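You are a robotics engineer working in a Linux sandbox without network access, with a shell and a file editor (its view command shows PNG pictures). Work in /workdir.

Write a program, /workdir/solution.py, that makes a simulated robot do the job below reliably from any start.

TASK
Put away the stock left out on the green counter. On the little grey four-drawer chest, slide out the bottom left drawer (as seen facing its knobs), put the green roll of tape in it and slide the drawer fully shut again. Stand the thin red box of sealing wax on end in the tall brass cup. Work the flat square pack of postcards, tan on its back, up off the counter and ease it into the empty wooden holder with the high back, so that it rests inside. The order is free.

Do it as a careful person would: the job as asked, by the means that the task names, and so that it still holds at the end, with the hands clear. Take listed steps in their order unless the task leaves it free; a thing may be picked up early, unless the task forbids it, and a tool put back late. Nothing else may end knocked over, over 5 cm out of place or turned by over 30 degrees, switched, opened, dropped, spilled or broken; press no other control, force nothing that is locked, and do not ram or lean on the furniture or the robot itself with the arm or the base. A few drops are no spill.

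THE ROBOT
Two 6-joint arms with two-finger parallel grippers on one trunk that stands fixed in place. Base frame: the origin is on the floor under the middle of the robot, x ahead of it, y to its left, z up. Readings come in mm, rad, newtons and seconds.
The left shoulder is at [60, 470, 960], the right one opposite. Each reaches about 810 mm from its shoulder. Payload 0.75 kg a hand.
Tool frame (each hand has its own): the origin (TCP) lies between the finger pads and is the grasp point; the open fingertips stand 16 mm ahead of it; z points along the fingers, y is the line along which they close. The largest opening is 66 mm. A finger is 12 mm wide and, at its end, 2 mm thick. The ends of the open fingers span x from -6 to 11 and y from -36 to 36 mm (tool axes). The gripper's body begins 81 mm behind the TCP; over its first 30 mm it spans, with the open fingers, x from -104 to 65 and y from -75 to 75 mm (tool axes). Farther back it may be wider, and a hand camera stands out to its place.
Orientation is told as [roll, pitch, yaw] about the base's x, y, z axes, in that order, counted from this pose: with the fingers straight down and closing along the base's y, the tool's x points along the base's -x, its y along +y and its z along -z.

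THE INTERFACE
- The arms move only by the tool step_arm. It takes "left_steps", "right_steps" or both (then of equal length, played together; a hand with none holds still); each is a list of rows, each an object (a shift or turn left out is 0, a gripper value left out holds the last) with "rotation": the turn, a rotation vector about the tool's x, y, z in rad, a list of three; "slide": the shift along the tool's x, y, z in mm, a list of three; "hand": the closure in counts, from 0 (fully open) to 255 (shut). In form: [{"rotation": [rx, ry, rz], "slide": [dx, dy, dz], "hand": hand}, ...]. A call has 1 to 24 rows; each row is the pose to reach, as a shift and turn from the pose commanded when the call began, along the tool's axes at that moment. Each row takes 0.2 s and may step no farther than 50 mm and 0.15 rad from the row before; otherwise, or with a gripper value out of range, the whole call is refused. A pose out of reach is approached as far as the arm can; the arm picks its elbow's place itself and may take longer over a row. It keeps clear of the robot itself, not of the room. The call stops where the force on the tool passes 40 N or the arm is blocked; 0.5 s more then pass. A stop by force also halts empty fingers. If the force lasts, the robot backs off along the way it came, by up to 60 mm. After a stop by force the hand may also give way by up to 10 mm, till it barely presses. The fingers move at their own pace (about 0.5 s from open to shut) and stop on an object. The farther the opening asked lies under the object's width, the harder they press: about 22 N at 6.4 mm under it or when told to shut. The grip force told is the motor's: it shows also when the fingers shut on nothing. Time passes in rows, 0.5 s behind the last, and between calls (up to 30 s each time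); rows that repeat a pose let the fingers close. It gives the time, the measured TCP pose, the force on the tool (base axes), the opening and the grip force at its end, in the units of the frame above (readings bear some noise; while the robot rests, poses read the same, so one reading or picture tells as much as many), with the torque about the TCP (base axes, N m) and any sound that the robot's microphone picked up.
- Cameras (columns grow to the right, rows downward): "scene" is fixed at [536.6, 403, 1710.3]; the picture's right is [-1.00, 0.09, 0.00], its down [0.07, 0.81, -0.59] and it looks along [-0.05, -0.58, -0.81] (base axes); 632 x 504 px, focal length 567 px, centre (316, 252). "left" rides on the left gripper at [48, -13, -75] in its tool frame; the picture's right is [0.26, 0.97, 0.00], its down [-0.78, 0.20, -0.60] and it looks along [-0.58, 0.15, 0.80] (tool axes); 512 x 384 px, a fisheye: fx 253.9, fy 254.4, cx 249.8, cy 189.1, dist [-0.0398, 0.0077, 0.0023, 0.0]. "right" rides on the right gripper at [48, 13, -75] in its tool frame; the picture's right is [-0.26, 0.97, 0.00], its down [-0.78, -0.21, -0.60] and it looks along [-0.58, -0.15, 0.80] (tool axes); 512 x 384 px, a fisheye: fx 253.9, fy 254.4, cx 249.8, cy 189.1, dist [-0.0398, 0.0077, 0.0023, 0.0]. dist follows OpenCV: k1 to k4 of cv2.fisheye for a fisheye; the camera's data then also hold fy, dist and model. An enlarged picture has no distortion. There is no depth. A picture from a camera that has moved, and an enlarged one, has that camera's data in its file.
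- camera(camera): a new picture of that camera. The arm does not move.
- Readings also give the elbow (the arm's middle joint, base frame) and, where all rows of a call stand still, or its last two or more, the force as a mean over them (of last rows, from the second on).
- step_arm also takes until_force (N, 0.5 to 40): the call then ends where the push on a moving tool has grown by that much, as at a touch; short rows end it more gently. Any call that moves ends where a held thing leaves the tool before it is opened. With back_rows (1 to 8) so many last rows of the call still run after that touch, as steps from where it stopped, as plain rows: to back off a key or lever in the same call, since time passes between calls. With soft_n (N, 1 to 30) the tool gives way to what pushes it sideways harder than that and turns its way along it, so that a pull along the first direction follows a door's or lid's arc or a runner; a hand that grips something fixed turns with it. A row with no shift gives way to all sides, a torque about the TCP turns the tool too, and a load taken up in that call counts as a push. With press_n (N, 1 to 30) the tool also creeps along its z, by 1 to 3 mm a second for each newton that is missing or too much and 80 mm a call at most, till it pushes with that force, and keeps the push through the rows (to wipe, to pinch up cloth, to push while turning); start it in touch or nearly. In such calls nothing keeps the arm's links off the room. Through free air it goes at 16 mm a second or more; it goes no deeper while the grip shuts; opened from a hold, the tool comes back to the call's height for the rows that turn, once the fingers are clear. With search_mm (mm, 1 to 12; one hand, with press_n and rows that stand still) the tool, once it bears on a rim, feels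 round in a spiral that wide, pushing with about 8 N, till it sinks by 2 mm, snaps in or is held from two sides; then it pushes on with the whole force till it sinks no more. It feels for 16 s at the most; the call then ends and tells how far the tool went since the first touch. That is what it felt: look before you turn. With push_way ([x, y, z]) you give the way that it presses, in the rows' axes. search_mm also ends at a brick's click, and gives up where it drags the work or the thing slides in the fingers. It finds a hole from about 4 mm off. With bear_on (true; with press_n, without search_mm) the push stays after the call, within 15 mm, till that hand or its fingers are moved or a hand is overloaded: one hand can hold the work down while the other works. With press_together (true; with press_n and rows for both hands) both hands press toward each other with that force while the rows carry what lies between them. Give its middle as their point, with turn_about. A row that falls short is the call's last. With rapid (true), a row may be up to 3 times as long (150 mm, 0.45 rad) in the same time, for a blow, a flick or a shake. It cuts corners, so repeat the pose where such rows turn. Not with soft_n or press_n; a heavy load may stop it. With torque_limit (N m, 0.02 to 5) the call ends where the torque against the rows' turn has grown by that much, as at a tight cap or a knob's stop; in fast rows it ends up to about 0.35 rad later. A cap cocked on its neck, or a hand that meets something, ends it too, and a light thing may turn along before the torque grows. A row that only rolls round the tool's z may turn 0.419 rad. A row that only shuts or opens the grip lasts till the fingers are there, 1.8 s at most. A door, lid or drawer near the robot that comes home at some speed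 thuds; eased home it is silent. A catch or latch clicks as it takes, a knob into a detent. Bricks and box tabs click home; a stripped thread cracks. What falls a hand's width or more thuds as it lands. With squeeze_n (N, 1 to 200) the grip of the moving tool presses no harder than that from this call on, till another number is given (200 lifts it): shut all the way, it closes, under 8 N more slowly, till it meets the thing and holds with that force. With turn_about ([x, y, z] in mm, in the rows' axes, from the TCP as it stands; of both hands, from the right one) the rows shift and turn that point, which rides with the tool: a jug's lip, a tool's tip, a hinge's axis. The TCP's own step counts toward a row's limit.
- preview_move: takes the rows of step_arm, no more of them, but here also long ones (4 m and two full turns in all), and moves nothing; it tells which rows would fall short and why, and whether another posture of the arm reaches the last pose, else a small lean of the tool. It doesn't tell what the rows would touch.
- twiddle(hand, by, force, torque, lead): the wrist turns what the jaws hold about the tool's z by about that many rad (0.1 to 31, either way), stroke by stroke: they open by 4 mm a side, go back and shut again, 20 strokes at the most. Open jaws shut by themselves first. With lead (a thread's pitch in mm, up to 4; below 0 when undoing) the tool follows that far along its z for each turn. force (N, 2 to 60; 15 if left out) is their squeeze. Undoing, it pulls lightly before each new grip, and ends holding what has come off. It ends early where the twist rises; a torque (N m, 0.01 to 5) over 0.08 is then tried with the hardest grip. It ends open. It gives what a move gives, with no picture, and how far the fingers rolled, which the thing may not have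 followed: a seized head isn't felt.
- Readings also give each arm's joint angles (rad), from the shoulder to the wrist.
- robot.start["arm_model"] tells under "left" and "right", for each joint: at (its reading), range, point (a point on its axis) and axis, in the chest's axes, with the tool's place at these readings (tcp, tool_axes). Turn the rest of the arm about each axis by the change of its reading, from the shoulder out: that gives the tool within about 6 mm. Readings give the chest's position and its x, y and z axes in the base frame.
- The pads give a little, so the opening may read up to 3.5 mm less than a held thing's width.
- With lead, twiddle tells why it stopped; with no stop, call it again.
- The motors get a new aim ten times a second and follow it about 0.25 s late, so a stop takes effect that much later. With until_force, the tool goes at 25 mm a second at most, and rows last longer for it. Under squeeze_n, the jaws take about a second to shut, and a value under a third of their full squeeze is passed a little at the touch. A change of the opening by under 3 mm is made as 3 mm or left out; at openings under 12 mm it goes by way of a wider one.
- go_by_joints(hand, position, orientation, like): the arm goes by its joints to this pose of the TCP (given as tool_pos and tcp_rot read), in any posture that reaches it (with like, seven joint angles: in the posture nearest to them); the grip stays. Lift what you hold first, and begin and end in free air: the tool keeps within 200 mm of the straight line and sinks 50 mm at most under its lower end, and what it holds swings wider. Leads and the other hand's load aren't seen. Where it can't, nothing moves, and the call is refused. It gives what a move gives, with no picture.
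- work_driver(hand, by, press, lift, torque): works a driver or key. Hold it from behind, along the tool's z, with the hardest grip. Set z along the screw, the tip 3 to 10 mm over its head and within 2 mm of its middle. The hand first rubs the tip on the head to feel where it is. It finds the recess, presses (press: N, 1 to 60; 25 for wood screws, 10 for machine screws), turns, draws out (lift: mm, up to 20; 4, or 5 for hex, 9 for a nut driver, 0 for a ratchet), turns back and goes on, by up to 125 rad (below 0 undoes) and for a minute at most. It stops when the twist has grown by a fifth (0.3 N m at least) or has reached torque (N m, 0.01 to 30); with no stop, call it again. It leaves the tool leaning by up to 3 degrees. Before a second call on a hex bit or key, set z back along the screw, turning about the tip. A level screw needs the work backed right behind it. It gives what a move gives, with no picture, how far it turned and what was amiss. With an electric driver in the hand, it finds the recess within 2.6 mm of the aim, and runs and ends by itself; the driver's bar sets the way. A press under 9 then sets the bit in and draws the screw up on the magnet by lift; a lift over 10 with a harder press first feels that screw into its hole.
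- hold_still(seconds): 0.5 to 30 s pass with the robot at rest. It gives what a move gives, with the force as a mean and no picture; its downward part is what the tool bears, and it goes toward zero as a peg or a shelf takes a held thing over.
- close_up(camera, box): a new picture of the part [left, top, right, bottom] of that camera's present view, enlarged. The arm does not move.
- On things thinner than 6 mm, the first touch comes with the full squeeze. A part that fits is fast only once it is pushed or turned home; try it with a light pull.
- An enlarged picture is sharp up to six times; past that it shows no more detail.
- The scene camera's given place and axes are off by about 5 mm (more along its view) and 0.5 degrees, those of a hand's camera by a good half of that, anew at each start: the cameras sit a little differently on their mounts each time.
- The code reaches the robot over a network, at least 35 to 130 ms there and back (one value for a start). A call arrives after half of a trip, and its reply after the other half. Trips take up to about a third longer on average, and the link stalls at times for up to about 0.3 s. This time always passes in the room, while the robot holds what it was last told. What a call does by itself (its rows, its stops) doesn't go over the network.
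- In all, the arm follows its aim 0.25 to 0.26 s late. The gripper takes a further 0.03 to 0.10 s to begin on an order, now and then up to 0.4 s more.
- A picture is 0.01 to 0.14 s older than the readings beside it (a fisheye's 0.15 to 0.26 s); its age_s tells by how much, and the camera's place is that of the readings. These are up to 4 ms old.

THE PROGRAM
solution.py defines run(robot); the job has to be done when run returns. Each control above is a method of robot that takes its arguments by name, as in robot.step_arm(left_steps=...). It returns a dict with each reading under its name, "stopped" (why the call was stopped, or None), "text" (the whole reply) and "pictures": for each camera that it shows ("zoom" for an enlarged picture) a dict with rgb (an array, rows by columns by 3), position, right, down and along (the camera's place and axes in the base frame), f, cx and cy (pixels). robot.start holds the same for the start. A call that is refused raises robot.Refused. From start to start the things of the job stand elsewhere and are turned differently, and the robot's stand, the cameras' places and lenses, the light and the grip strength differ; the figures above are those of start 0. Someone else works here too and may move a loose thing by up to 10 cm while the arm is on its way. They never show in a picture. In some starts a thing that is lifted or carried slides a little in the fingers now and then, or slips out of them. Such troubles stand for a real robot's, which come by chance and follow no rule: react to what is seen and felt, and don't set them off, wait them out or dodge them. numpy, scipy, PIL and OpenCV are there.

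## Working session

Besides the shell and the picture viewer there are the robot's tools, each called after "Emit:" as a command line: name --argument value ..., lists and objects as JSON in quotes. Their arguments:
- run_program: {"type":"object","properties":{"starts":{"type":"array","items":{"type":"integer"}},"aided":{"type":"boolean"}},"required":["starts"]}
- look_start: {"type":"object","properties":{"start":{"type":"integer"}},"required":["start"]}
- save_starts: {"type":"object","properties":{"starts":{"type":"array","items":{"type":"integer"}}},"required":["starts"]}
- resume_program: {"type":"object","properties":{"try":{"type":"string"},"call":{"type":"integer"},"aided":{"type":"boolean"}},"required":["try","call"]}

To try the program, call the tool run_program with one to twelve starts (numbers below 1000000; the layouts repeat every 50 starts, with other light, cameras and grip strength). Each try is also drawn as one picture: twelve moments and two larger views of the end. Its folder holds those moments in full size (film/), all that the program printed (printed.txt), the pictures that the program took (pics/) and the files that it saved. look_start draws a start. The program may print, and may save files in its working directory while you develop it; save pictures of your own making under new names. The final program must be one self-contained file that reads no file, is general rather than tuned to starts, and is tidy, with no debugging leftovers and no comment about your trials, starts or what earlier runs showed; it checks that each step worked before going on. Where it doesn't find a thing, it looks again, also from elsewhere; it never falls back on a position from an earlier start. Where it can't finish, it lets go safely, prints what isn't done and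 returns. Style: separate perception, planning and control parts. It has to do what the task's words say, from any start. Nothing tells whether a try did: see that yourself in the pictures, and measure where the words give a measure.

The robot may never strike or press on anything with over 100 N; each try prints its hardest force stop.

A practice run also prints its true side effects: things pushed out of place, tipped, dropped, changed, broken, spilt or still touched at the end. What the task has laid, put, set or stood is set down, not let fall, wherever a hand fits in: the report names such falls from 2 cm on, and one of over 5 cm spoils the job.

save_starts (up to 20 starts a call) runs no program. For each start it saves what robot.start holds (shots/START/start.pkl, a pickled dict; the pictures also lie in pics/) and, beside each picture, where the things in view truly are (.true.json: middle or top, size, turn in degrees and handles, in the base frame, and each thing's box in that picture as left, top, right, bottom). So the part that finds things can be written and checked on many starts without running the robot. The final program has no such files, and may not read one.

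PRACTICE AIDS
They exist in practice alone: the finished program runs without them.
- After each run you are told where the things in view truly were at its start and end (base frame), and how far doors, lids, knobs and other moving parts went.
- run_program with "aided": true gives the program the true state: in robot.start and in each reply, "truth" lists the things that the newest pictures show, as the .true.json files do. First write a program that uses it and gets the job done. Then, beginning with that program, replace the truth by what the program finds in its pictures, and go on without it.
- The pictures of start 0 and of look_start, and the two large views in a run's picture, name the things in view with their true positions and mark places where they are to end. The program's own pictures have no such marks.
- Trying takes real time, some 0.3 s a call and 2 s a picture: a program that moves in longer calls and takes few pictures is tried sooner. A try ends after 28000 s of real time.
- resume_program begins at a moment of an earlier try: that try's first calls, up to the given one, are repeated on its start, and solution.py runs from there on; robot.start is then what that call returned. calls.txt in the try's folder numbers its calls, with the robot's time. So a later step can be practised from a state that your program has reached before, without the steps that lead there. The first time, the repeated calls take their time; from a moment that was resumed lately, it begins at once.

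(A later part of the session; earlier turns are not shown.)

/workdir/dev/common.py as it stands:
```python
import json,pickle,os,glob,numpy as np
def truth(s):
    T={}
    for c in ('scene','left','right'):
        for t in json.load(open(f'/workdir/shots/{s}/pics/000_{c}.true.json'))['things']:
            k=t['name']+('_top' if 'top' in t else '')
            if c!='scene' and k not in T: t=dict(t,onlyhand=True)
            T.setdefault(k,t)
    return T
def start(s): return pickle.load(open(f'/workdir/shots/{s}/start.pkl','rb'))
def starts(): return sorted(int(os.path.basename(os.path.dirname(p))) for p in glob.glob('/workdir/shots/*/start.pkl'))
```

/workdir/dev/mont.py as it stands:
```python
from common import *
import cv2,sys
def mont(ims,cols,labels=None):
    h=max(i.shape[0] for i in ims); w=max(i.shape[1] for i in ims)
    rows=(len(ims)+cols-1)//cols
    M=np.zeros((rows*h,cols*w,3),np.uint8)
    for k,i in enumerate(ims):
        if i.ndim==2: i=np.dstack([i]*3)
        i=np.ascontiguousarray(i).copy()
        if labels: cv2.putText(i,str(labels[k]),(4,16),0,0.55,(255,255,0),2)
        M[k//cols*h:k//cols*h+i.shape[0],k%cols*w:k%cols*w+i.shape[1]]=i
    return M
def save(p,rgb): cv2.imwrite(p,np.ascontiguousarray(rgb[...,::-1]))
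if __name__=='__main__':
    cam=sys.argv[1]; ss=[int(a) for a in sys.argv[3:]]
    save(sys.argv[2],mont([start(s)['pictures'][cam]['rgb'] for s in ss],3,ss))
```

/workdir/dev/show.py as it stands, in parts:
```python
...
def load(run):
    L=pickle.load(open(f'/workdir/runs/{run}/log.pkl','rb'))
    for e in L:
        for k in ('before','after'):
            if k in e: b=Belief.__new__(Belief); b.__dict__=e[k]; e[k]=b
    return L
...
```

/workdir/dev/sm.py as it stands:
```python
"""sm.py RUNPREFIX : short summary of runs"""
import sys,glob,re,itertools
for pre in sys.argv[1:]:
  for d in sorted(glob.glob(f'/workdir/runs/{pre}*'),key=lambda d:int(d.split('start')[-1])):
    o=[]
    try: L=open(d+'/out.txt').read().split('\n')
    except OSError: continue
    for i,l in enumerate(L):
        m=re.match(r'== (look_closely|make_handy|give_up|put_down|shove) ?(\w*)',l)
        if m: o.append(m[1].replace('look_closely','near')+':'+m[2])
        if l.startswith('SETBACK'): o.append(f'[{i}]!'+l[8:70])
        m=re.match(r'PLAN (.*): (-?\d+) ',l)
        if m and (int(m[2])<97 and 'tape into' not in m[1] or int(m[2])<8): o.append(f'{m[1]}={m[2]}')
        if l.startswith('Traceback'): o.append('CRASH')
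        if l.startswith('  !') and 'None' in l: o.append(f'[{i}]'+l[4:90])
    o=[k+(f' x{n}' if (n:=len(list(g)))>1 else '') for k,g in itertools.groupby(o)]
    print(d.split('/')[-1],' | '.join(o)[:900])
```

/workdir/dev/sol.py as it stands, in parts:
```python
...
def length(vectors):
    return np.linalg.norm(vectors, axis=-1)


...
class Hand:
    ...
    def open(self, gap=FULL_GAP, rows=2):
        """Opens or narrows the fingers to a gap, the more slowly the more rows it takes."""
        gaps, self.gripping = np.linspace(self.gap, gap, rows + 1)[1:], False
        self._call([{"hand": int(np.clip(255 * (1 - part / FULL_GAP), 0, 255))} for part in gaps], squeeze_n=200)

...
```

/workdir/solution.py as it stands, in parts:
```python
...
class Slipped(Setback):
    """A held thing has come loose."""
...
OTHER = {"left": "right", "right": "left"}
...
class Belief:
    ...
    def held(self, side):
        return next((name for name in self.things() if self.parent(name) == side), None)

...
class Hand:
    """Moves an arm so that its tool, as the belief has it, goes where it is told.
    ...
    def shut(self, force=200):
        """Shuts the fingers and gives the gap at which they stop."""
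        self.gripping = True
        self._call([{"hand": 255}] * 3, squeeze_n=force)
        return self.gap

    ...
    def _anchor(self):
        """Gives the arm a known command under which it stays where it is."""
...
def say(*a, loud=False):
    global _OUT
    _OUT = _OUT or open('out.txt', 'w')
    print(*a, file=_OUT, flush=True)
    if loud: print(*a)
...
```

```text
truly, at the end (base frame, mm): third small drawer middle [548.0, 19.0, 888.0], slid to 0.0 (shut 0.0, open 50.0); third small drawer tray top [548.0, 19.0, 868.0], turned -90.0 degrees; sealing wax box middle [610.0, 159.0, 918.0], turned -110.0 degrees; postcard pack middle [397.0, -228.0, 915.0], turned -115.0 degrees; cash key middle [451.0, 397.0, 965.0], slid to -0.0 (shut 0.0, open 3.0); postcard box middle [427.0, -241.0, 901.0], turned 65.0 degrees; three key middle [451.0, 442.0, 965.0], slid to -0.0 (shut 0.0, open 3.0); two dollar coin middle [372.0, 422.0, 876.0], turned -90.0 degrees; add key middle [493.0, 397.0, 965.0], slid to -0.0 (shut 0.0, open 3.0); two key middle [451.0, 481.0, 965.0], slid to -0.0 (shut 0.0, open 3.0); zero key middle [409.0, 520.0, 965.0], slid to -0.0 (shut 0.0, open 3.0); six key middle [493.0, 442.0, 965.0], slid to -0.0 (shut 0.0, open 3.0); clear key middle [535.0, 397.0, 965.0], slid to -0.0 (shut 0.0, open 3.0); one key middle [451.0, 520.0, 965.0], slid to -0.0 (shut 0.0, open 3.0); five key middle [493.0, 481.0, 965.0], slid to -0.0 (shut 0.0, open 3.0); nine key middle [535.0, 442.0, 965.0], slid to -0.0 (shut 0.0, open 3.0)
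truly, parts that move: third small drawer slides from 0 (shut) to 50 (open) mm: 0 at the start, 0 to 50 on the way, 0 at the end; second small drawer slides from 0 (shut) to 50 (open) mm: 0 at the start, 0 to 0 on the way, 0 at the end; first small drawer slides from 0 (shut) to 50 (open) mm: 0 at the start, 0 to 0 on the way, 0 at the end; fourth small drawer slides from 0 (shut) to 50 (open) mm: 0 at the start, 0 to 0 on the way, 0 at the end; cash key slides from 0 (shut) to 3 (open) mm: -0 at the start, -0 to -0 on the way, -0 at the end; spray bottle trigger turns from 0 (shut) to 20 (open) degrees: -0 at the start, -0 to -0 on the way, -0 at the end; add key slides from 0 (shut) to 3 (open) mm: -0 at the start, -0 to -0 on the way, -0 at the end; three key slides from 0 (shut) to 3 (open) mm: -0 at the start, -0 to -0 on the way, -0 at the end
Setback: the tape has moved.

start 134: the program ran to its end; ended at 443 s after 229 calls; force stops 0; side effects: none; picture: runs/022_start134/film.png
truly, at the start (base frame, mm): third small drawer middle [597.0, 18.0, 888.0], slid to 0.0 (shut 0.0, open 50.0); washi tape roll middle [333.0, 124.0, 867.0], turned -82.0 degrees; third small drawer tray top [597.0, 18.0, 868.0], turned -90.0 degrees; sealing wax box middle [474.0, 227.0, 883.0], turned -38.0 degrees; postcard pack middle [312.0, -159.0, 863.0], turned -90.0 degrees; postcard box top [471.0, -247.0, 865.0], turned 153.0 degrees; postcard box middle [471.0, -247.0, 901.0], turned 153.0 degrees; second small drawer middle [597.0, -58.0, 953.0], slid to 0.0 (shut 0.0, open 50.0); first small drawer middle [597.0, 18.0, 953.0], slid to 0.0 (shut 0.0, open 50.0); small drawer chest middle [600.0, -20.0, 927.0], turned -90.0 degrees; fourth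 small drawer middle [597.0, -58.0, 888.0], slid to 0.0 (shut 0.0, open 50.0); cash key middle [501.0, 397.0, 965.0], slid to -0.0 (shut 0.0, open 3.0); brass cup middle [625.0, 128.0, 910.0], turned 1.0 degrees; spray bottle trigger middle [693.0, -200.0, 1085.0], turned to -0.0 degrees (shut 0.0, open 20.0); three key middle [501.0, 442.0, 965.0], slid to -0.0 (shut 0.0, open 3.0)
truly, at the end (base frame, mm): third small drawer middle [597.0, 17.0, 888.0], slid to 0.0 (shut 0.0, open 50.0); third small drawer tray top [597.0, 17.0, 868.0], turned -89.0 degrees; sealing wax box middle [621.0, 131.0, 918.0], turned 46.0 degrees; brass cup top [625.0, 128.0, 864.0], turned 1.0 degrees; postcard pack middle [455.0, -278.0, 916.0], turned -27.0 degrees; postcard box top [471.0, -247.0, 865.0], turned 153.0 degrees; cash key middle [501.0, 397.0, 965.0], slid to -0.0 (shut 0.0, open 3.0); postcard box middle [471.0, -247.0, 901.0], turned 153.0 degrees; three key middle [501.0, 442.0, 965.0], slid to -0.0 (shut 0.0, open 3.0); add key middle [543.0, 397.0, 965.0], slid to -0.0 (shut 0.0, open 3.0); zero key middle [459.0, 520.0, 965.0], slid to -0.0 (shut 0.0, open 3.0); two key middle [501.0, 481.0, 965.0], slid to -0.0 (shut 0.0, open 3.0); six key middle [543.0, 442.0, 965.0], slid to -0.0 (shut 0.0, open 3.0); one key middle [501.0, 520.0, 965.0], slid to -0.0 (shut 0.0, open 3.0); five key middle [543.0, 481.0, 965.0], slid to -0.0 (shut 0.0, open 3.0); clear key middle [585.0, 397.0, 965.0], slid to -0.0 (shut 0.0, open 3.0)
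truly, parts that move: third small drawer slides from 0 (shut) to 50 (open) mm: 0 at the start, 0 to 50 on the way, 0 at the end; second small drawer slides from 0 (shut) to 50 (open) mm: 0 at the start, 0 to 0.1 on the way, 0 at the end; first small drawer slides from 0 (shut) to 50 (open) mm: 0 at the start, 0 to 0 on the way, 0 at the end; fourth small drawer slides from 0 (shut) to 50 (open) mm: 0 at the start, 0 to 0 on the way, 0 at the end; cash key slides from 0 (shut) to 3 (open) mm: -0 at the start, -0 to -0 on the way, -0 at the end; spray bottle trigger turns from 0 (shut) to 20 (open) degrees: -0 at the start, -0 to -0 on the way, -0 at the end; three key slides from 0 (shut) to 3 (open) mm: -0 at the start, -0 to -0 on the way, -0 at the end; six key slides from 0 (shut) to 3 (open) mm: -0 at the start, -0 to -0 on the way, -0 at the end
Setback: the pack has moved.

start 136: the program ran to its end; ended at 336 s after 193 calls; force stops 0; side effects: none; picture: runs/022_start136/film.png
truly, at the start (base frame, mm): third small drawer middle [597.0, 18.0, 888.0], slid to 0.0 (shut 0.0, open 50.0); washi tape roll middle [432.0, 55.0, 867.0], turned -80.0 degrees; third small drawer tray top [597.0, 18.0, 868.0], turned -90.0 degrees; sealing wax box middle [444.0, 119.0, 883.0], turned -111.0 degrees; postcard pack middle [312.0, -159.0, 863.0], turned -90.0 degrees; postcard box top [517.0, -202.0, 865.0], turned -29.0 degrees; postcard box middle [517.0, -202.0, 901.0], turned -29.0 degrees; second small drawer middle [597.0, -58.0, 953.0], slid to 0.0 (shut 0.0, open 50.0); first small drawer middle [597.0, 18.0, 953.0], slid to 0.0 (shut 0.0, open 50.0); cash key middle [501.0, 397.0, 965.0], slid to -0.0 (shut 0.0, open 3.0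); brass cup middle [586.0, 190.0, 910.0], turned 160.0 degrees; small drawer chest middle [600.0, -20.0, 927.0], turned -90.0 degrees; fourth small drawer middle [597.0, -58.0, 888.0], slid to 0.0 (shut 0.0, open 50.0); add key middle [543.0, 397.0, 965.0], slid to -0.0 (shut 0.0, open 3.0); three key middle [501.0, 442.0, 965.0], slid to -0.0 (shut 0.0, open 3.0); spray bottle trigger middle [693.0, -200.0, 1085.0], turned to -0.0 degrees (shut 0.0, open 20.0)
truly, at the end (base frame, mm): third small drawer middle [599.0, 16.0, 888.0], slid to -0.0 (shut 0.0, open 50.0); third small drawer tray top [600.0, 16.0, 868.0], turned -90.0 degrees; sealing wax box middle [587.0, 188.0, 918.0], turned 47.0 degrees; postcard pack middle [533.0, -172.0, 916.0], turned 152.0 degrees; postcard box top [517.0, -202.0, 865.0], turned -29.0 degrees; zero key middle [459.0, 520.0, 965.0], slid to -0.0 (shut 0.0, open 3.0); two key middle [501.0, 481.0, 965.0], slid to -0.0 (shut 0.0, open 3.0); one key middle [501.0, 520.0, 965.0], slid to -0.0 (shut 0.0, open 3.0); postcard box middle [517.0, -202.0, 901.0], turned -29.0 degrees; clear key middle [585.0, 397.0, 965.0], slid to -0.0 (shut 0.0, open 3.0); cash drawer middle [483.0, 519.0, 889.0], slid to 0.0 (shut 0.0, open 170.0); brass cup middle [586.0, 190.0, 910.0], turned 160.0 degrees; desk lamp middle [551.0, -460.0, 1088.0], turned -90.0 degrees; cash register middle [550.0, 520.0, 960.0], turned -90.0 degrees; second small drawer middle [599.0, -60.0, 953.0], slid to 0.0 (shut 0.0, open 50.0); spray bottle trigger middle [693.0, -200.0, 1085.0], turned to -0.0 degrees (shut 0.0, open 20.0)
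truly, parts that move: third small drawer slides from 0 (shut) to 50 (open) mm: 0 at the start, 0 to 50 on the way, -0 at the end; second small drawer slides from 0 (shut) to 50 (open) mm: 0 at the start, 0 to 0 on the way, 0 at the end; first small drawer slides from 0 (shut) to 50 (open) mm: 0 at the start, 0 to 0.2 on the way, 0.2 at the end; cash key slides from 0 (shut) to 3 (open) mm: -0 at the start, -0 to -0 on the way, -0 at the end; fourth small drawer slides from 0 (shut) to 50 (open) mm: 0 at the start, 0 to 0 on the way, 0 at the end; add key slides from 0 (shut) to 3 (open) mm: -0 at the start, -0 to -0 on the way, -0 at the end; three key slides from 0 (shut) to 3 (open) mm: -0 at the start, -0 to -0 on the way, -0 at the end; spray bottle trigger turns from 0 (shut) to 20 (open) degrees: -0 at the start, -0 to -0 on the way, -0 at the end

start 137: the program ran to its end; ended at 385 s after 213 calls; force stops 0; side effects: none; picture: runs/022_start137/film.png
truly, at the start (base frame, mm): third small drawer middle [597.0, 18.0, 888.0], slid to 0.0 (shut 0.0, open 50.0); washi tape roll middle [449.0, 102.0, 867.0], turned 103.0 degrees; third small drawer tray top [597.0, 18.0, 868.0], turned -90.0 degrees; sealing wax box middle [383.0, 272.0, 883.0], turned 137.0 degrees; postcard pack middle [312.0, -159.0, 863.0], turned -90.0 degrees; postcard box top [574.0, -229.0, 865.0], turned 3.0 degrees; second small drawer middle [597.0, -58.0, 953.0], slid to 0.0 (shut 0.0, open 50.0); cash key middle [501.0, 397.0, 965.0], slid to -0.0 (shut 0.0, open 3.0); first small drawer middle [597.0, 18.0, 953.0], slid to 0.0 (shut 0.0, open 50.0); brass cup middle [582.0, 236.0, 910.0], turned -167.0 degrees; small drawer chest middle [600.0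, -20.0, 927.0], turned -90.0 degrees; fourth small drawer middle [597.0, -58.0, 888.0], slid to 0.0 (shut 0.0, open 50.0); add key middle [543.0, 397.0, 965.0], slid to -0.0 (shut 0.0, open 3.0); postcard box middle [574.0, -229.0, 901.0], turned 3.0 degrees; three key middle [501.0, 442.0, 965.0], slid to -0.0 (shut 0.0, open 3.0); spray bottle trigger middle [693.0, -200.0, 1085.0], turned to -0.0 degrees (shut 0.0, open 20.0)
truly, at the end (base frame, mm): third small drawer middle [598.0, 16.0, 888.0], slid to 0.0 (shut 0.0, open 50.0); sealing wax box middle [582.0, 231.0, 918.0], turned -130.0 degrees; postcard pack middle [571.0, -196.0, 915.0], turned 3.0 degrees; postcard box top [574.0, -229.0, 865.0], turned 3.0 degrees; cash key middle [501.0, 397.0, 965.0], slid to -0.0 (shut 0.0, open 3.0); three key middle [501.0, 442.0, 965.0], slid to -0.0 (shut 0.0, open 3.0); zero key middle [459.0, 520.0, 965.0], slid to -0.0 (shut 0.0, open 3.0); add key middle [543.0, 397.0, 965.0], slid to -0.0 (shut 0.0, open 3.0); two key middle [501.0, 481.0, 965.0], slid to -0.0 (shut 0.0, open 3.0); six key middle [543.0, 442.0, 965.0], slid to -0.0 (shut 0.0, open 3.0); one key middle [501.0, 520.0, 965.0], slid to -0.0 (shut 0.0, open 3.0); five key middle [543.0, 481.0, 965.0], slid to -0.0 (shut 0.0, open 3.0); clear key middle [585.0, 397.0, 965.0], slid to -0.0 (shut 0.0, open 3.0); cash drawer middle [483.0, 519.0, 889.0], slid to 0.0 (shut 0.0, open 170.0); nine key middle [585.0, 442.0, 965.0], slid to -0.0 (shut 0.0, open 3.0); brass cup middle [582.0, 236.0, 910.0], turned -167.0 degrees
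truly, parts that move: third small drawer slides from 0 (shut) to 50 (open) mm: 0 at the start, 0 to 50 on the way, 0 at the end; second small drawer slides from 0 (shut) to 50 (open) mm: 0 at the start, 0 to 0 on the way, 0 at the end; cash key slides from 0 (shut) to 3 (open) mm: -0 at the start, -0 to -0 on the way, -0 at the end; first small drawer slides from 0 (shut) to 50 (open) mm: 0 at the start, 0 to 0 on the way, 0 at the end; fourth small drawer slides from 0 (shut) to 50 (open) mm: 0 at the start, 0 to 0 on the way, 0 at the end; add key slides from 0 (shut) to 3 (open) mm: -0 at the start, -0 to -0 on the way, -0 at the end; three key slides from 0 (shut) to 3 (open) mm: -0 at the start, -0 to -0 on the way, -0 at the end; spray bottle trigger turns from 0 (shut) to 20 (open) degrees: -0 at the start, -0 to -0 on the way, -0 at the end
Setback: the tape has moved.

start 138: the program ran to its end; ended at 358 s after 197 calls; force stops 0; side effects: none; picture: runs/022_start138/film.png
truly, at the start (base frame, mm): third small drawer middle [597.0, -32.0, 888.0], slid to 0.0 (shut 0.0, open 50.0); washi tape roll middle [442.0, 26.0, 867.0], turned -167.0 degrees; third small drawer tray top [597.0, -32.0, 868.0], turned -90.0 degrees; sealing wax box middle [395.0, 207.0, 883.0], turned 155.0 degrees; postcard pack middle [312.0, -209.0, 863.0], turned -90.0 degrees; postcard box top [482.0, -273.0, 865.0], turned 121.0 degrees; postcard box middle [482.0, -273.0, 901.0], turned 121.0 degrees; cash key middle [501.0, 347.0, 965.0], slid to -0.0 (shut 0.0, open 3.0); second small drawer middle [597.0, -108.0, 953.0], slid to 0.0 (shut 0.0, open 50.0); first small drawer middle [597.0, -32.0, 953.0], slid to 0.0 (shut 0.0, open 50.0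); brass cup middle [570.0, 224.0, 910.0], turned 134.0 degrees; small drawer chest middle [600.0, -70.0, 927.0], turned -90.0 degrees; add key middle [543.0, 347.0, 965.0], slid to -0.0 (shut 0.0, open 3.0); three key middle [501.0, 392.0, 965.0], slid to -0.0 (shut 0.0, open 3.0); fourth small drawer middle [597.0, -108.0, 888.0], slid to 0.0 (shut 0.0, open 50.0); six key middle [543.0, 392.0, 965.0], slid to -0.0 (shut 0.0, open 3.0)
truly, at the end (base frame, mm): third small drawer middle [598.0, -32.0, 888.0], slid to 0.0 (shut 0.0, open 50.0); third small drawer tray top [599.0, -32.0, 868.0], turned -91.0 degrees; sealing wax box middle [566.0, 225.0, 918.0], turned -104.0 degrees; postcard pack middle [452.0, -293.0, 916.0], turned 121.0 degrees; cash key middle [501.0, 347.0, 965.0], slid to -0.0 (shut 0.0, open 3.0); three key middle [501.0, 392.0, 965.0], slid to -0.0 (shut 0.0, open 3.0); zero key middle [459.0, 470.0, 965.0], slid to -0.0 (shut 0.0, open 3.0); postcard box middle [482.0, -273.0, 901.0], turned 121.0 degrees; two key middle [501.0, 431.0, 965.0], slid to -0.0 (shut 0.0, open 3.0); add key middle [543.0, 347.0, 965.0], slid to -0.0 (shut 0.0, open 3.0); one key middle [501.0, 470.0, 965.0], slid to -0.0 (shut 0.0, open 3.0); six key middle [543.0, 392.0, 965.0], slid to -0.0 (shut 0.0, open 3.0); five key middle [543.0, 431.0, 965.0], slid to -0.0 (shut 0.0, open 3.0); cash drawer middle [483.0, 469.0, 889.0], slid to 0.0 (shut 0.0, open 170.0); clear key middle [585.0, 347.0, 965.0], slid to -0.0 (shut 0.0, open 3.0); four key middle [543.0, 470.0, 965.0], slid to -0.0 (shut 0.0, open 3.0)
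truly, parts that move: third small drawer slides from 0 (shut) to 50 (open) mm: 0 at the start, 0 to 50 on the way, 0 at the end; cash key slides from 0 (shut) to 3 (open) mm: -0 at the start, -0 to -0 on the way, -0 at the end; second small drawer slides from 0 (shut) to 50 (open) mm: 0 at the start, 0 to 0 on the way, 0 at the end; first small drawer slides from 0 (shut) to 50 (open) mm: 0 at the start, 0 to 0 on the way, 0 at the end; add key slides from 0 (shut) to 3 (open) mm: -0 at the start, -0 to -0 on the way, -0 at the end; three key slides from 0 (shut) to 3 (open) mm: -0 at the start, -0 to -0 on the way, -0 at the end; fourth small drawer slides from 0 (shut) to 50 (open) mm: 0 at the start, 0 to 0.1 on the way, 0.1 at the end; six key slides from 0 (shut) to 3 (open) mm: -0 at the start, -0 to -0 on the way, -0 at the end

start 140: the program ran to its end; ended at 351 s after 198 calls; force stops 0; side effects: none; picture: runs/022_start140/film.png
truly, at the start (base frame, mm): third small drawer middle [597.0, -32.0, 888.0], slid to 0.0 (shut 0.0, open 50.0); washi tape roll middle [462.0, 82.0, 867.0], turned 92.0 degrees; third small drawer tray top [597.0, -32.0, 868.0], turned -90.0 degrees; sealing wax box middle [308.0, 251.0, 883.0], turned -166.0 degrees; postcard pack middle [312.0, -209.0, 863.0], turned -90.0 degrees; postcard box top [487.0, -278.0, 865.0], turned 81.0 degrees; postcard box middle [487.0, -278.0, 901.0], turned 81.0 degrees; cash key middle [501.0, 347.0, 965.0], slid to -0.0 (shut 0.0, open 3.0); second small drawer middle [597.0, -108.0, 953.0], slid to 0.0 (shut 0.0, open 50.0); first small drawer middle [597.0, -32.0, 953.0], slid to 0.0 (shut 0.0, open 50.0); small drawer chest middle [600.0, -70.0,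 927.0], turned -90.0 degrees; three key middle [501.0, 392.0, 965.0], slid to -0.0 (shut 0.0, open 3.0); add key middle [543.0, 347.0, 965.0], slid to -0.0 (shut 0.0, open 3.0); brass cup middle [583.0, 147.0, 910.0], turned 35.0 degrees; fourth small drawer middle [597.0, -108.0, 888.0], slid to 0.0 (shut 0.0, open 50.0); six key middle [543.0, 392.0, 965.0], slid to -0.0 (shut 0.0, open 3.0)
truly, at the end (base frame, mm): third small drawer middle [597.0, -31.0, 888.0], slid to -0.0 (shut 0.0, open 50.0); third small drawer tray top [597.0, -31.0, 868.0], turned -90.0 degrees; sealing wax box middle [582.0, 147.0, 918.0], turned -122.0 degrees; postcard pack middle [454.0, -271.0, 916.0], turned 81.0 degrees; postcard box top [487.0, -278.0, 865.0], turned 81.0 degrees; cash key middle [501.0, 347.0, 965.0], slid to -0.0 (shut 0.0, open 3.0); three key middle [501.0, 392.0, 965.0], slid to -0.0 (shut 0.0, open 3.0); zero key middle [459.0, 470.0, 965.0], slid to -0.0 (shut 0.0, open 3.0); postcard box middle [487.0, -278.0, 901.0], turned 81.0 degrees; two key middle [501.0, 431.0, 965.0], slid to -0.0 (shut 0.0, open 3.0); add key middle [543.0, 347.0, 965.0], slid to -0.0 (shut 0.0, open 3.0); one key middle [501.0, 470.0, 965.0], slid to -0.0 (shut 0.0, open 3.0); six key middle [543.0, 392.0, 965.0], slid to -0.0 (shut 0.0, open 3.0); five key middle [543.0, 431.0, 965.0], slid to -0.0 (shut 0.0, open 3.0); cash drawer middle [483.0, 469.0, 889.0], slid to 0.0 (shut 0.0, open 170.0); clear key middle [585.0, 347.0, 965.0], slid to -0.0 (shut 0.0, open 3.0)
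truly, parts that move: third small drawer slides from 0 (shut) to 50 (open) mm: 0 at the start, 0 to 50 on the way, -0 at the end; cash key slides from 0 (shut) to 3 (open) mm: -0 at the start, -0 to -0 on the way, -0 at the end; second small drawer slides from 0 (shut) to 50 (open) mm: 0 at the start, 0 to 0 on the way, 0 at the end; first small drawer slides from 0 (shut) to 50 (open) mm: 0 at the start, 0 to 0.1 on the way, 0.1 at the end; three key slides from 0 (shut) to 3 (open) mm: -0 at the start, -0 to -0 on the way, -0 at the end; add key slides from 0 (shut) to 3 (open) mm: -0 at the start, -0 to -0 on the way, -0 at the end; fourth small drawer slides from 0 (shut) to 50 (open) mm: 0 at the start, 0 to 0 on the way, 0 at the end; six key slides from 0 (shut) to 3 (open) mm: -0 at the start, -0 to -0 on the way, -0 at the end

start 144: the program ran to its end; ended at 349 s after 191 calls; force stops 0; side effects: none; picture: runs/022_start144/film.png
truly, at the start (base frame, mm): third small drawer middle [597.0, 18.0, 888.0], slid to 0.0 (shut 0.0, open 50.0); washi tape roll middle [378.0, 51.0, 867.0], turned 124.0 degrees; third small drawer tray top [597.0, 18.0, 868.0], turned -90.0 degrees; sealing wax box middle [349.0, 267.0, 883.0], turned -176.0 degrees; brass cup top [703.0, 160.0, 864.0], turned -76.0 degrees; postcard pack middle [312.0, -159.0, 863.0], turned -90.0 degrees; postcard box top [485.0, -179.0, 865.0], turned 6.0 degrees; postcard box middle [485.0, -179.0, 901.0], turned 6.0 degrees; second small drawer middle [597.0, -58.0, 953.0], slid to 0.0 (shut 0.0, open 50.0); first small drawer middle [597.0, 18.0, 953.0], slid to 0.0 (shut 0.0, open 50.0); small drawer chest middle [600.0, -20.0, 927.0], turned -90.0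 degrees; cash key middle [501.0, 397.0, 965.0], slid to -0.0 (shut 0.0, open 3.0); fourth small drawer middle [597.0, -58.0, 888.0], slid to 0.0 (shut 0.0, open 50.0); add key middle [543.0, 397.0, 965.0], slid to -0.0 (shut 0.0, open 3.0); three key middle [501.0, 442.0, 965.0], slid to -0.0 (shut 0.0, open 3.0); spray bottle trigger middle [693.0, -200.0, 1085.0], turned to -0.0 degrees (shut 0.0, open 20.0)
truly, at the end (base frame, mm): third small drawer middle [600.0, 16.0, 888.0], slid to -0.0 (shut 0.0, open 50.0); third small drawer tray top [601.0, 16.0, 868.0], turned -91.0 degrees; sealing wax box middle [702.0, 160.0, 918.0], turned -124.0 degrees; brass cup top [703.0, 160.0, 864.0], turned -76.0 degrees; postcard pack middle [481.0, -145.0, 916.0], turned 6.0 degrees; postcard box top [485.0, -179.0, 865.0], turned 6.0 degrees; cash key middle [501.0, 397.0, 965.0], slid to -0.0 (shut 0.0, open 3.0); add key middle [543.0, 397.0, 965.0], slid to -0.0 (shut 0.0, open 3.0); zero key middle [459.0, 520.0, 965.0], slid to -0.0 (shut 0.0, open 3.0); postcard box middle [485.0, -179.0, 901.0], turned 6.0 degrees; one key middle [501.0, 520.0, 965.0], slid to -0.0 (shut 0.0, open 3.0); clear key middle [585.0, 397.0, 965.0], slid to -0.0 (shut 0.0, open 3.0); cash drawer middle [483.0, 519.0, 889.0], slid to 0.0 (shut 0.0, open 170.0); eight key middle [585.0, 481.0, 965.0], slid to -0.0 (shut 0.0, open 3.0); desk lamp middle [551.0, -460.0, 1088.0], turned -90.0 degrees; cash register middle [550.0, 520.0, 960.0], turned -90.0 degrees
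truly, parts that move: third small drawer slides from 0 (shut) to 50 (open) mm: 0 at the start, 0 to 50 on the way, -0 at the end; second small drawer slides from 0 (shut) to 50 (open) mm: 0 at the start, 0 to 0 on the way, 0 at the end; first small drawer slides from 0 (shut) to 50 (open) mm: 0 at the start, 0 to 0.1 on the way, 0.1 at the end; cash key slides from 0 (shut) to 3 (open) mm: -0 at the start, -0 to -0 on the way, -0 at the end; fourth small drawer slides from 0 (shut) to 50 (open) mm: 0 at the start, 0 to 0 on the way, 0 at the end; add key slides from 0 (shut) to 3 (open) mm: -0 at the start, -0 to -0 on the way, -0 at the end; three key slides from 0 (shut) to 3 (open) mm: -0 at the start, -0 to -0 on the way, -0 at the end; spray bottle trigger turns from 0 (shut) to 20 (open) degrees: -0 at the start, -0 to -0 on the way, -0 at the end

start 148: the program ran to its end; ended at 449 s after 240 calls; force stops 0; side effects: none; picture: runs/022_start148/film.png
truly, at the start (base frame, mm): third small drawer middle [597.0, 18.0, 888.0], slid to 0.0 (shut 0.0, open 50.0); washi tape roll middle [356.0, 58.0, 867.0], turned 21.0 degrees; sealing wax box middle [393.0, 265.0, 883.0], turned -61.0 degrees; postcard pack middle [312.0, -159.0, 863.0], turned -90.0 degrees; postcard box top [467.0, -213.0, 865.0], turned 73.0 degrees; cash key middle [501.0, 397.0, 965.0], slid to -0.0 (shut 0.0, open 3.0); postcard box middle [467.0, -213.0, 901.0], turned 73.0 degrees; brass cup middle [585.0, 166.0, 910.0], turned -142.0 degrees; add key middle [543.0, 397.0, 965.0], slid to -0.0 (shut 0.0, open 3.0); first small drawer middle [597.0, 18.0, 953.0], slid to 0.0 (shut 0.0, open 50.0); second small drawer middle [597.0, -58.0, 953.0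], slid to 0.0 (shut 0.0, open 50.0); clear key middle [585.0, 397.0, 965.0], slid to -0.0 (shut 0.0, open 3.0); two key middle [501.0, 481.0, 965.0], slid to -0.0 (shut 0.0, open 3.0); small drawer chest middle [600.0, -20.0, 927.0], turned -90.0 degrees; nine key middle [585.0, 442.0, 965.0], slid to -0.0 (shut 0.0, open 3.0); fourth small drawer middle [597.0, -58.0, 888.0], slid to 0.0 (shut 0.0, open 50.0)
truly, at the end (base frame, mm): third small drawer middle [594.0, 19.0, 888.0], slid to -0.0 (shut 0.0, open 50.0); sealing wax box middle [584.0, 167.0, 918.0], turned 36.0 degrees; postcard pack middle [435.0, -199.0, 916.0], turned -107.0 degrees; postcard box top [467.0, -213.0, 865.0], turned 73.0 degrees; postcard box middle [467.0, -213.0, 901.0], turned 73.0 degrees; zero key middle [459.0, 520.0, 965.0], slid to -0.0 (shut 0.0, open 3.0); one key middle [501.0, 520.0, 965.0], slid to -0.0 (shut 0.0, open 3.0); clear key middle [585.0, 397.0, 965.0], slid to -0.0 (shut 0.0, open 3.0); cash drawer middle [483.0, 519.0, 889.0], slid to 0.0 (shut 0.0, open 170.0); desk lamp middle [551.0, -460.0, 1088.0], turned -90.0 degrees; eight key middle [585.0, 481.0, 965.0], slid to -0.0 (shut 0.0, open 3.0); brass cup middle [585.0, 166.0, 910.0], turned -142.0 degrees; cash register middle [550.0, 520.0, 960.0], turned -90.0 degrees; second small drawer middle [594.0, -57.0, 953.0], slid to 0.4 (shut 0.0, open 50.0); spray bottle trigger middle [693.0, -200.0, 1085.0], turned to -0.0 degrees (shut 0.0, open 20.0)
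truly, parts that move: third small drawer slides from 0 (shut) to 50 (open) mm: 0 at the start, 0 to 50 on the way, -0 at the end; cash key slides from 0 (shut) to 3 (open) mm: -0 at the start, -0 to -0 on the way, -0 at the end; add key slides from 0 (shut) to 3 (open) mm: -0 at the start, -0 to -0 on the way, -0 at the end; first small drawer slides from 0 (shut) to 50 (open) mm: 0 at the start, 0 to 0.4 on the way, 0.3 at the end; second small drawer slides from 0 (shut) to 50 (open) mm: 0 at the start, 0 to 0.4 on the way, 0.4 at the end; clear key slides from 0 (shut) to 3 (open) mm: -0 at the start, -0 to -0 on the way, -0 at the end; two key slides from 0 (shut) to 3 (open) mm: -0 at the start, -0 to -0 on the way, -0 at the end; nine key slides from 0 (shut) to 3 (open) mm: -0 at the start, -0 to -0 on the way, -0 at the end
Setback: the pack has moved.

start 149: the program ran to its end; ended at 361 s after 202 calls; force stops 0; side effects: none; picture: runs/022_start149/film.png
truly, at the start (base frame, mm): third small drawer middle [597.0, -82.0, 888.0], slid to 0.0 (shut 0.0, open 50.0); washi tape roll middle [368.0, -51.0, 867.0], turned 83.0 degrees; third small drawer tray top [597.0, -82.0, 868.0], turned -90.0 degrees; sealing wax box middle [383.0, 198.0, 883.0], turned -39.0 degrees; postcard pack middle [312.0, -259.0, 863.0], turned -90.0 degrees; postcard box top [503.0, -302.0, 865.0], turned 149.0 degrees; brass cup middle [514.0, 87.0, 910.0], turned -94.0 degrees; second small drawer middle [596.0, -158.0, 953.0], slid to 0.0 (shut 0.0, open 50.0); postcard box middle [503.0, -302.0, 901.0], turned 149.0 degrees; first small drawer middle [597.0, -82.0, 953.0], slid to 0.0 (shut 0.0, open 50.0); cash key middle [501.0, 297.0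, 965.0], slid to -0.0 (shut 0.0, open 3.0); small drawer chest middle [600.0, -120.0, 927.0], turned -90.0 degrees; fourth small drawer middle [596.0, -158.0, 888.0], slid to 0.0 (shut 0.0, open 50.0); add key middle [543.0, 297.0, 965.0], slid to -0.0 (shut 0.0, open 3.0); spray bottle trigger middle [693.0, -300.0, 1085.0], turned to -0.0 degrees (shut 0.0, open 20.0); two key middle [501.0, 381.0, 965.0], slid to -0.0 (shut 0.0, open 3.0)
truly, at the end (base frame, mm): third small drawer middle [594.0, -82.0, 888.0], slid to -0.0 (shut 0.0, open 50.0); third small drawer tray top [595.0, -82.0, 868.0], turned -89.0 degrees; sealing wax box middle [519.0, 82.0, 918.0], turned 38.0 degrees; brass cup top [514.0, 87.0, 864.0], turned -94.0 degrees; postcard pack middle [485.0, -332.0, 916.0], turned 149.0 degrees; postcard box top [503.0, -302.0, 865.0], turned 149.0 degrees; cash key middle [501.0, 297.0, 965.0], slid to -0.0 (shut 0.0, open 3.0); three key middle [501.0, 342.0, 965.0], slid to -0.0 (shut 0.0, open 3.0); add key middle [543.0, 297.0, 965.0], slid to -0.0 (shut 0.0, open 3.0); postcard box middle [503.0, -302.0, 901.0], turned 149.0 degrees; six key middle [543.0, 342.0, 965.0], slid to -0.0 (shut 0.0, open 3.0); cash drawer middle [483.0, 419.0, 889.0], slid to 0.0 (shut 0.0, open 170.0); clear key middle [585.0, 297.0, 965.0], slid to -0.0 (shut 0.0, open 3.0); nine key middle [585.0, 342.0, 965.0], slid to -0.0 (shut 0.0, open 3.0); eight key middle [585.0, 381.0, 965.0], slid to -0.0 (shut 0.0, open 3.0); cash register middle [550.0, 420.0, 960.0], turned -90.0 degrees
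truly, parts that move: third small drawer slides from 0 (shut) to 50 (open) mm: 0 at the start, 0 to 50 on the way, -0 at the end; second small drawer slides from 0 (shut) to 50 (open) mm: 0 at the start, 0 to 0.2 on the way, 0.2 at the end; first small drawer slides from 0 (shut) to 50 (open) mm: 0 at the start, 0 to 0.7 on the way, 0.7 at the end; cash key slides from 0 (shut) to 3 (open) mm: -0 at the start, -0 to -0 on the way, -0 at the end; fourth small drawer slides from 0 (shut) to 50 (open) mm: 0 at the start, 0 to 0.1 on the way, 0 at the end; add key slides from 0 (shut) to 3 (open) mm: -0 at the start, -0 to -0 on the way, -0 at the end; spray bottle trigger turns from 0 (shut) to 20 (open) degrees: -0 at the start, -0 to -0 on the way, -0 at the end; two key slides from 0 (shut) to 3 (open) mm: -0 at the start, -0 to -0 on the way, -0 at the end
```

```bash
cd /workdir/dev; cp -r parts parts_022; cat > ck.py <<'E'
"""ck.py RUN : end state of aided runs from the logged truth"""
from dv import *
import glob
for run in sorted(glob.glob(f'/workdir/runs/{sys.argv[1]}*')):
    log=pickle.load(open(run+'/log.pkl','rb')); L=[e for e in log if e['kind']=='look']; t=L[-1]['truth']
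    c=lambda n: np.array(t[n]['centre'])
    tp=[e['truth'] for e in L if e['after']['ties'].get('tape',[None])[0]=='drawer']
    o=tp[0] if tp else t
    print(run[14:],'tape-drawer',(np.array(o['washi tape roll']['centre'])-o['third small drawer']['centre']).round(),o['washi tape roll']['tilt'],'now',t['third small drawer']['now'],'wax',c('sealing wax box')-c('brass cup'),t['sealing wax box']['tilt'],'pack',length((c('postcard pack')-c('postcard box'))[:2]).round(),c('postcard pack')[2],t['postcard pack']['tilt'])
E
./py ck.py 022; python3 sm.py 022 | cut -c1-300
```

```text
022_start124 tape-drawer [ 8. -9.  2.] 90 now -0.0 wax [-2. -4.  8.] 90 pack 34.0 915.0 20
022_start131 tape-drawer [  4. -10.   3.] 90 now -0.0 wax [-2.  1.  8.] 90 pack 34.0 916.0 20
022_start132 tape-drawer [ -6.   5. -12.] 180 now -0.0 wax [-1. -1.  8.] 90 pack 34.0 916.0 19
022_start133 tape-drawer [  4. -10.   3.] 90 now 0.0 wax [ 5. -2.  8.] 90 pack 33.0 915.0 22
022_start134 tape-drawer [ -8.  -5. -12.] 0 now 0.0 wax [-4.  3.  8.] 90 pack 35.0 916.0 19
022_start136 tape-drawer [14. -4.  2.] 90 now -0.0 wax [ 1. -2.  8.] 90 pack 34.0 916.0 18
022_start137 tape-drawer [ 9. -4.  2.] 90 now 0.0 wax [ 0. -5.  8.] 90 pack 33.0 915.0 22
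022_start138 tape-drawer [ 7. -6.  2.] 90 now 0.0 wax [-4.  1.  8.] 90 pack 36.0 916.0 18
022_start140 tape-drawer [12. -4.  2.] 90 now -0.0 wax [-1.  0.  8.] 90 pack 34.0 916.0 20
022_start144 tape-drawer [ -8.  -1. -12.] 180 now -0.0 wax [-1.  0.  8.] 90 pack 34.0 916.0 19
022_start148 tape-drawer [ 8. -6.  2.] 90 now -0.0 wax [-1.  1.  8.] 90 pack 35.0 916.0 20
022_start149 tape-drawer [ 9. -8.  2.] 90 now -0.0 wax [ 5. -5.  8.] 90 pack 35.0 916.0 19
022_start124 near:cup
022_start131 
022_start132 [133]!the tape has slid in the fingers | near:tape | [205]!the right arm was stopped: stopped in row 6 (right hand): the 
022_start133 near:wax | [99]!the tape has moved
022_start134 near:wax | near:cup | [182]!the pack has moved | [193]!there is no room to take the pack | make_handy:pack | shove:pack
022_start136 take the pack=95
022_start137 near:tape | [97]!the tape has moved
022_start138 near:holder
022_start140 
022_start144 
022_start148 near:tape | [188]!the pack has moved | [199]!there is no room to take the pack | make_handy:pack | shove:pack
022_start149 near:holder
```

```bash
cd /workdir/dev; cat build.py main.py; cat > drop.py <<'E'
# ---- dev only: lets each carried thing fall once
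_DROP = {}
_call0 = Hand._call
def _dropping(s, rows, **o):
    if not _DROP:
        rng = np.random.default_rng(int(abs(s.robot.start['left_tool_pos'][0]) * 977 + abs(s.robot.start['right_tool_pos'][1]) * 131))
        _DROP.update(wax=int(rng.integers(3, 24)), tape=int(rng.integers(3, 48)), pack=int(rng.integers(8, 32)))
        say('DROPS', _DROP)
    name = s.belief.held(s.side)
    if name and 'slide' in rows[0] and _DROP[name] > 0 and not s.belief.held(OTHER[s.side]) and s.gap < 50 and s.reply[s.side + '_grip_force'] > 8:
        if _DROP[name] <= len(rows):
            k, _DROP[name] = _DROP[name], 0
            _call0(s, rows[:k], **o)
            gap = s.gap
            s.open(gap + 8); s.shut(); s._anchor()
            say('DROPPED', name, 'at', s.belief[name][:3, 3])
            raise Slipped('test drop')
        _DROP[name] -= len(rows)
    return _call0(s, rows, **o)
Hand._call = _dropping
E
python3 build.py harness drop main; tail -n 30 ../solution.py | head -5
```

```text
import glob,sys
src=''.join(open(p).read() for p in sorted(glob.glob('/workdir/dev/parts/p*.py'))).rstrip()+'\n'
open('/workdir/dev/sol.py','w').write(src)
if len(sys.argv)>1:
    extra='' if sys.argv[1]=='final' else ''.join('\n\n'+open(f'/workdir/dev/{a}.py').read() for a in sys.argv[1:])
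    open('/workdir/solution.py','w').write(src+extra)
run = _harness(run)
            for e in _LOG:
                for k in ('before', 'after'):
                    if k in e: e[k] = e[k].__dict__
            _pk.dump(_LOG, open('log.pkl', 'wb'))
    return run
```

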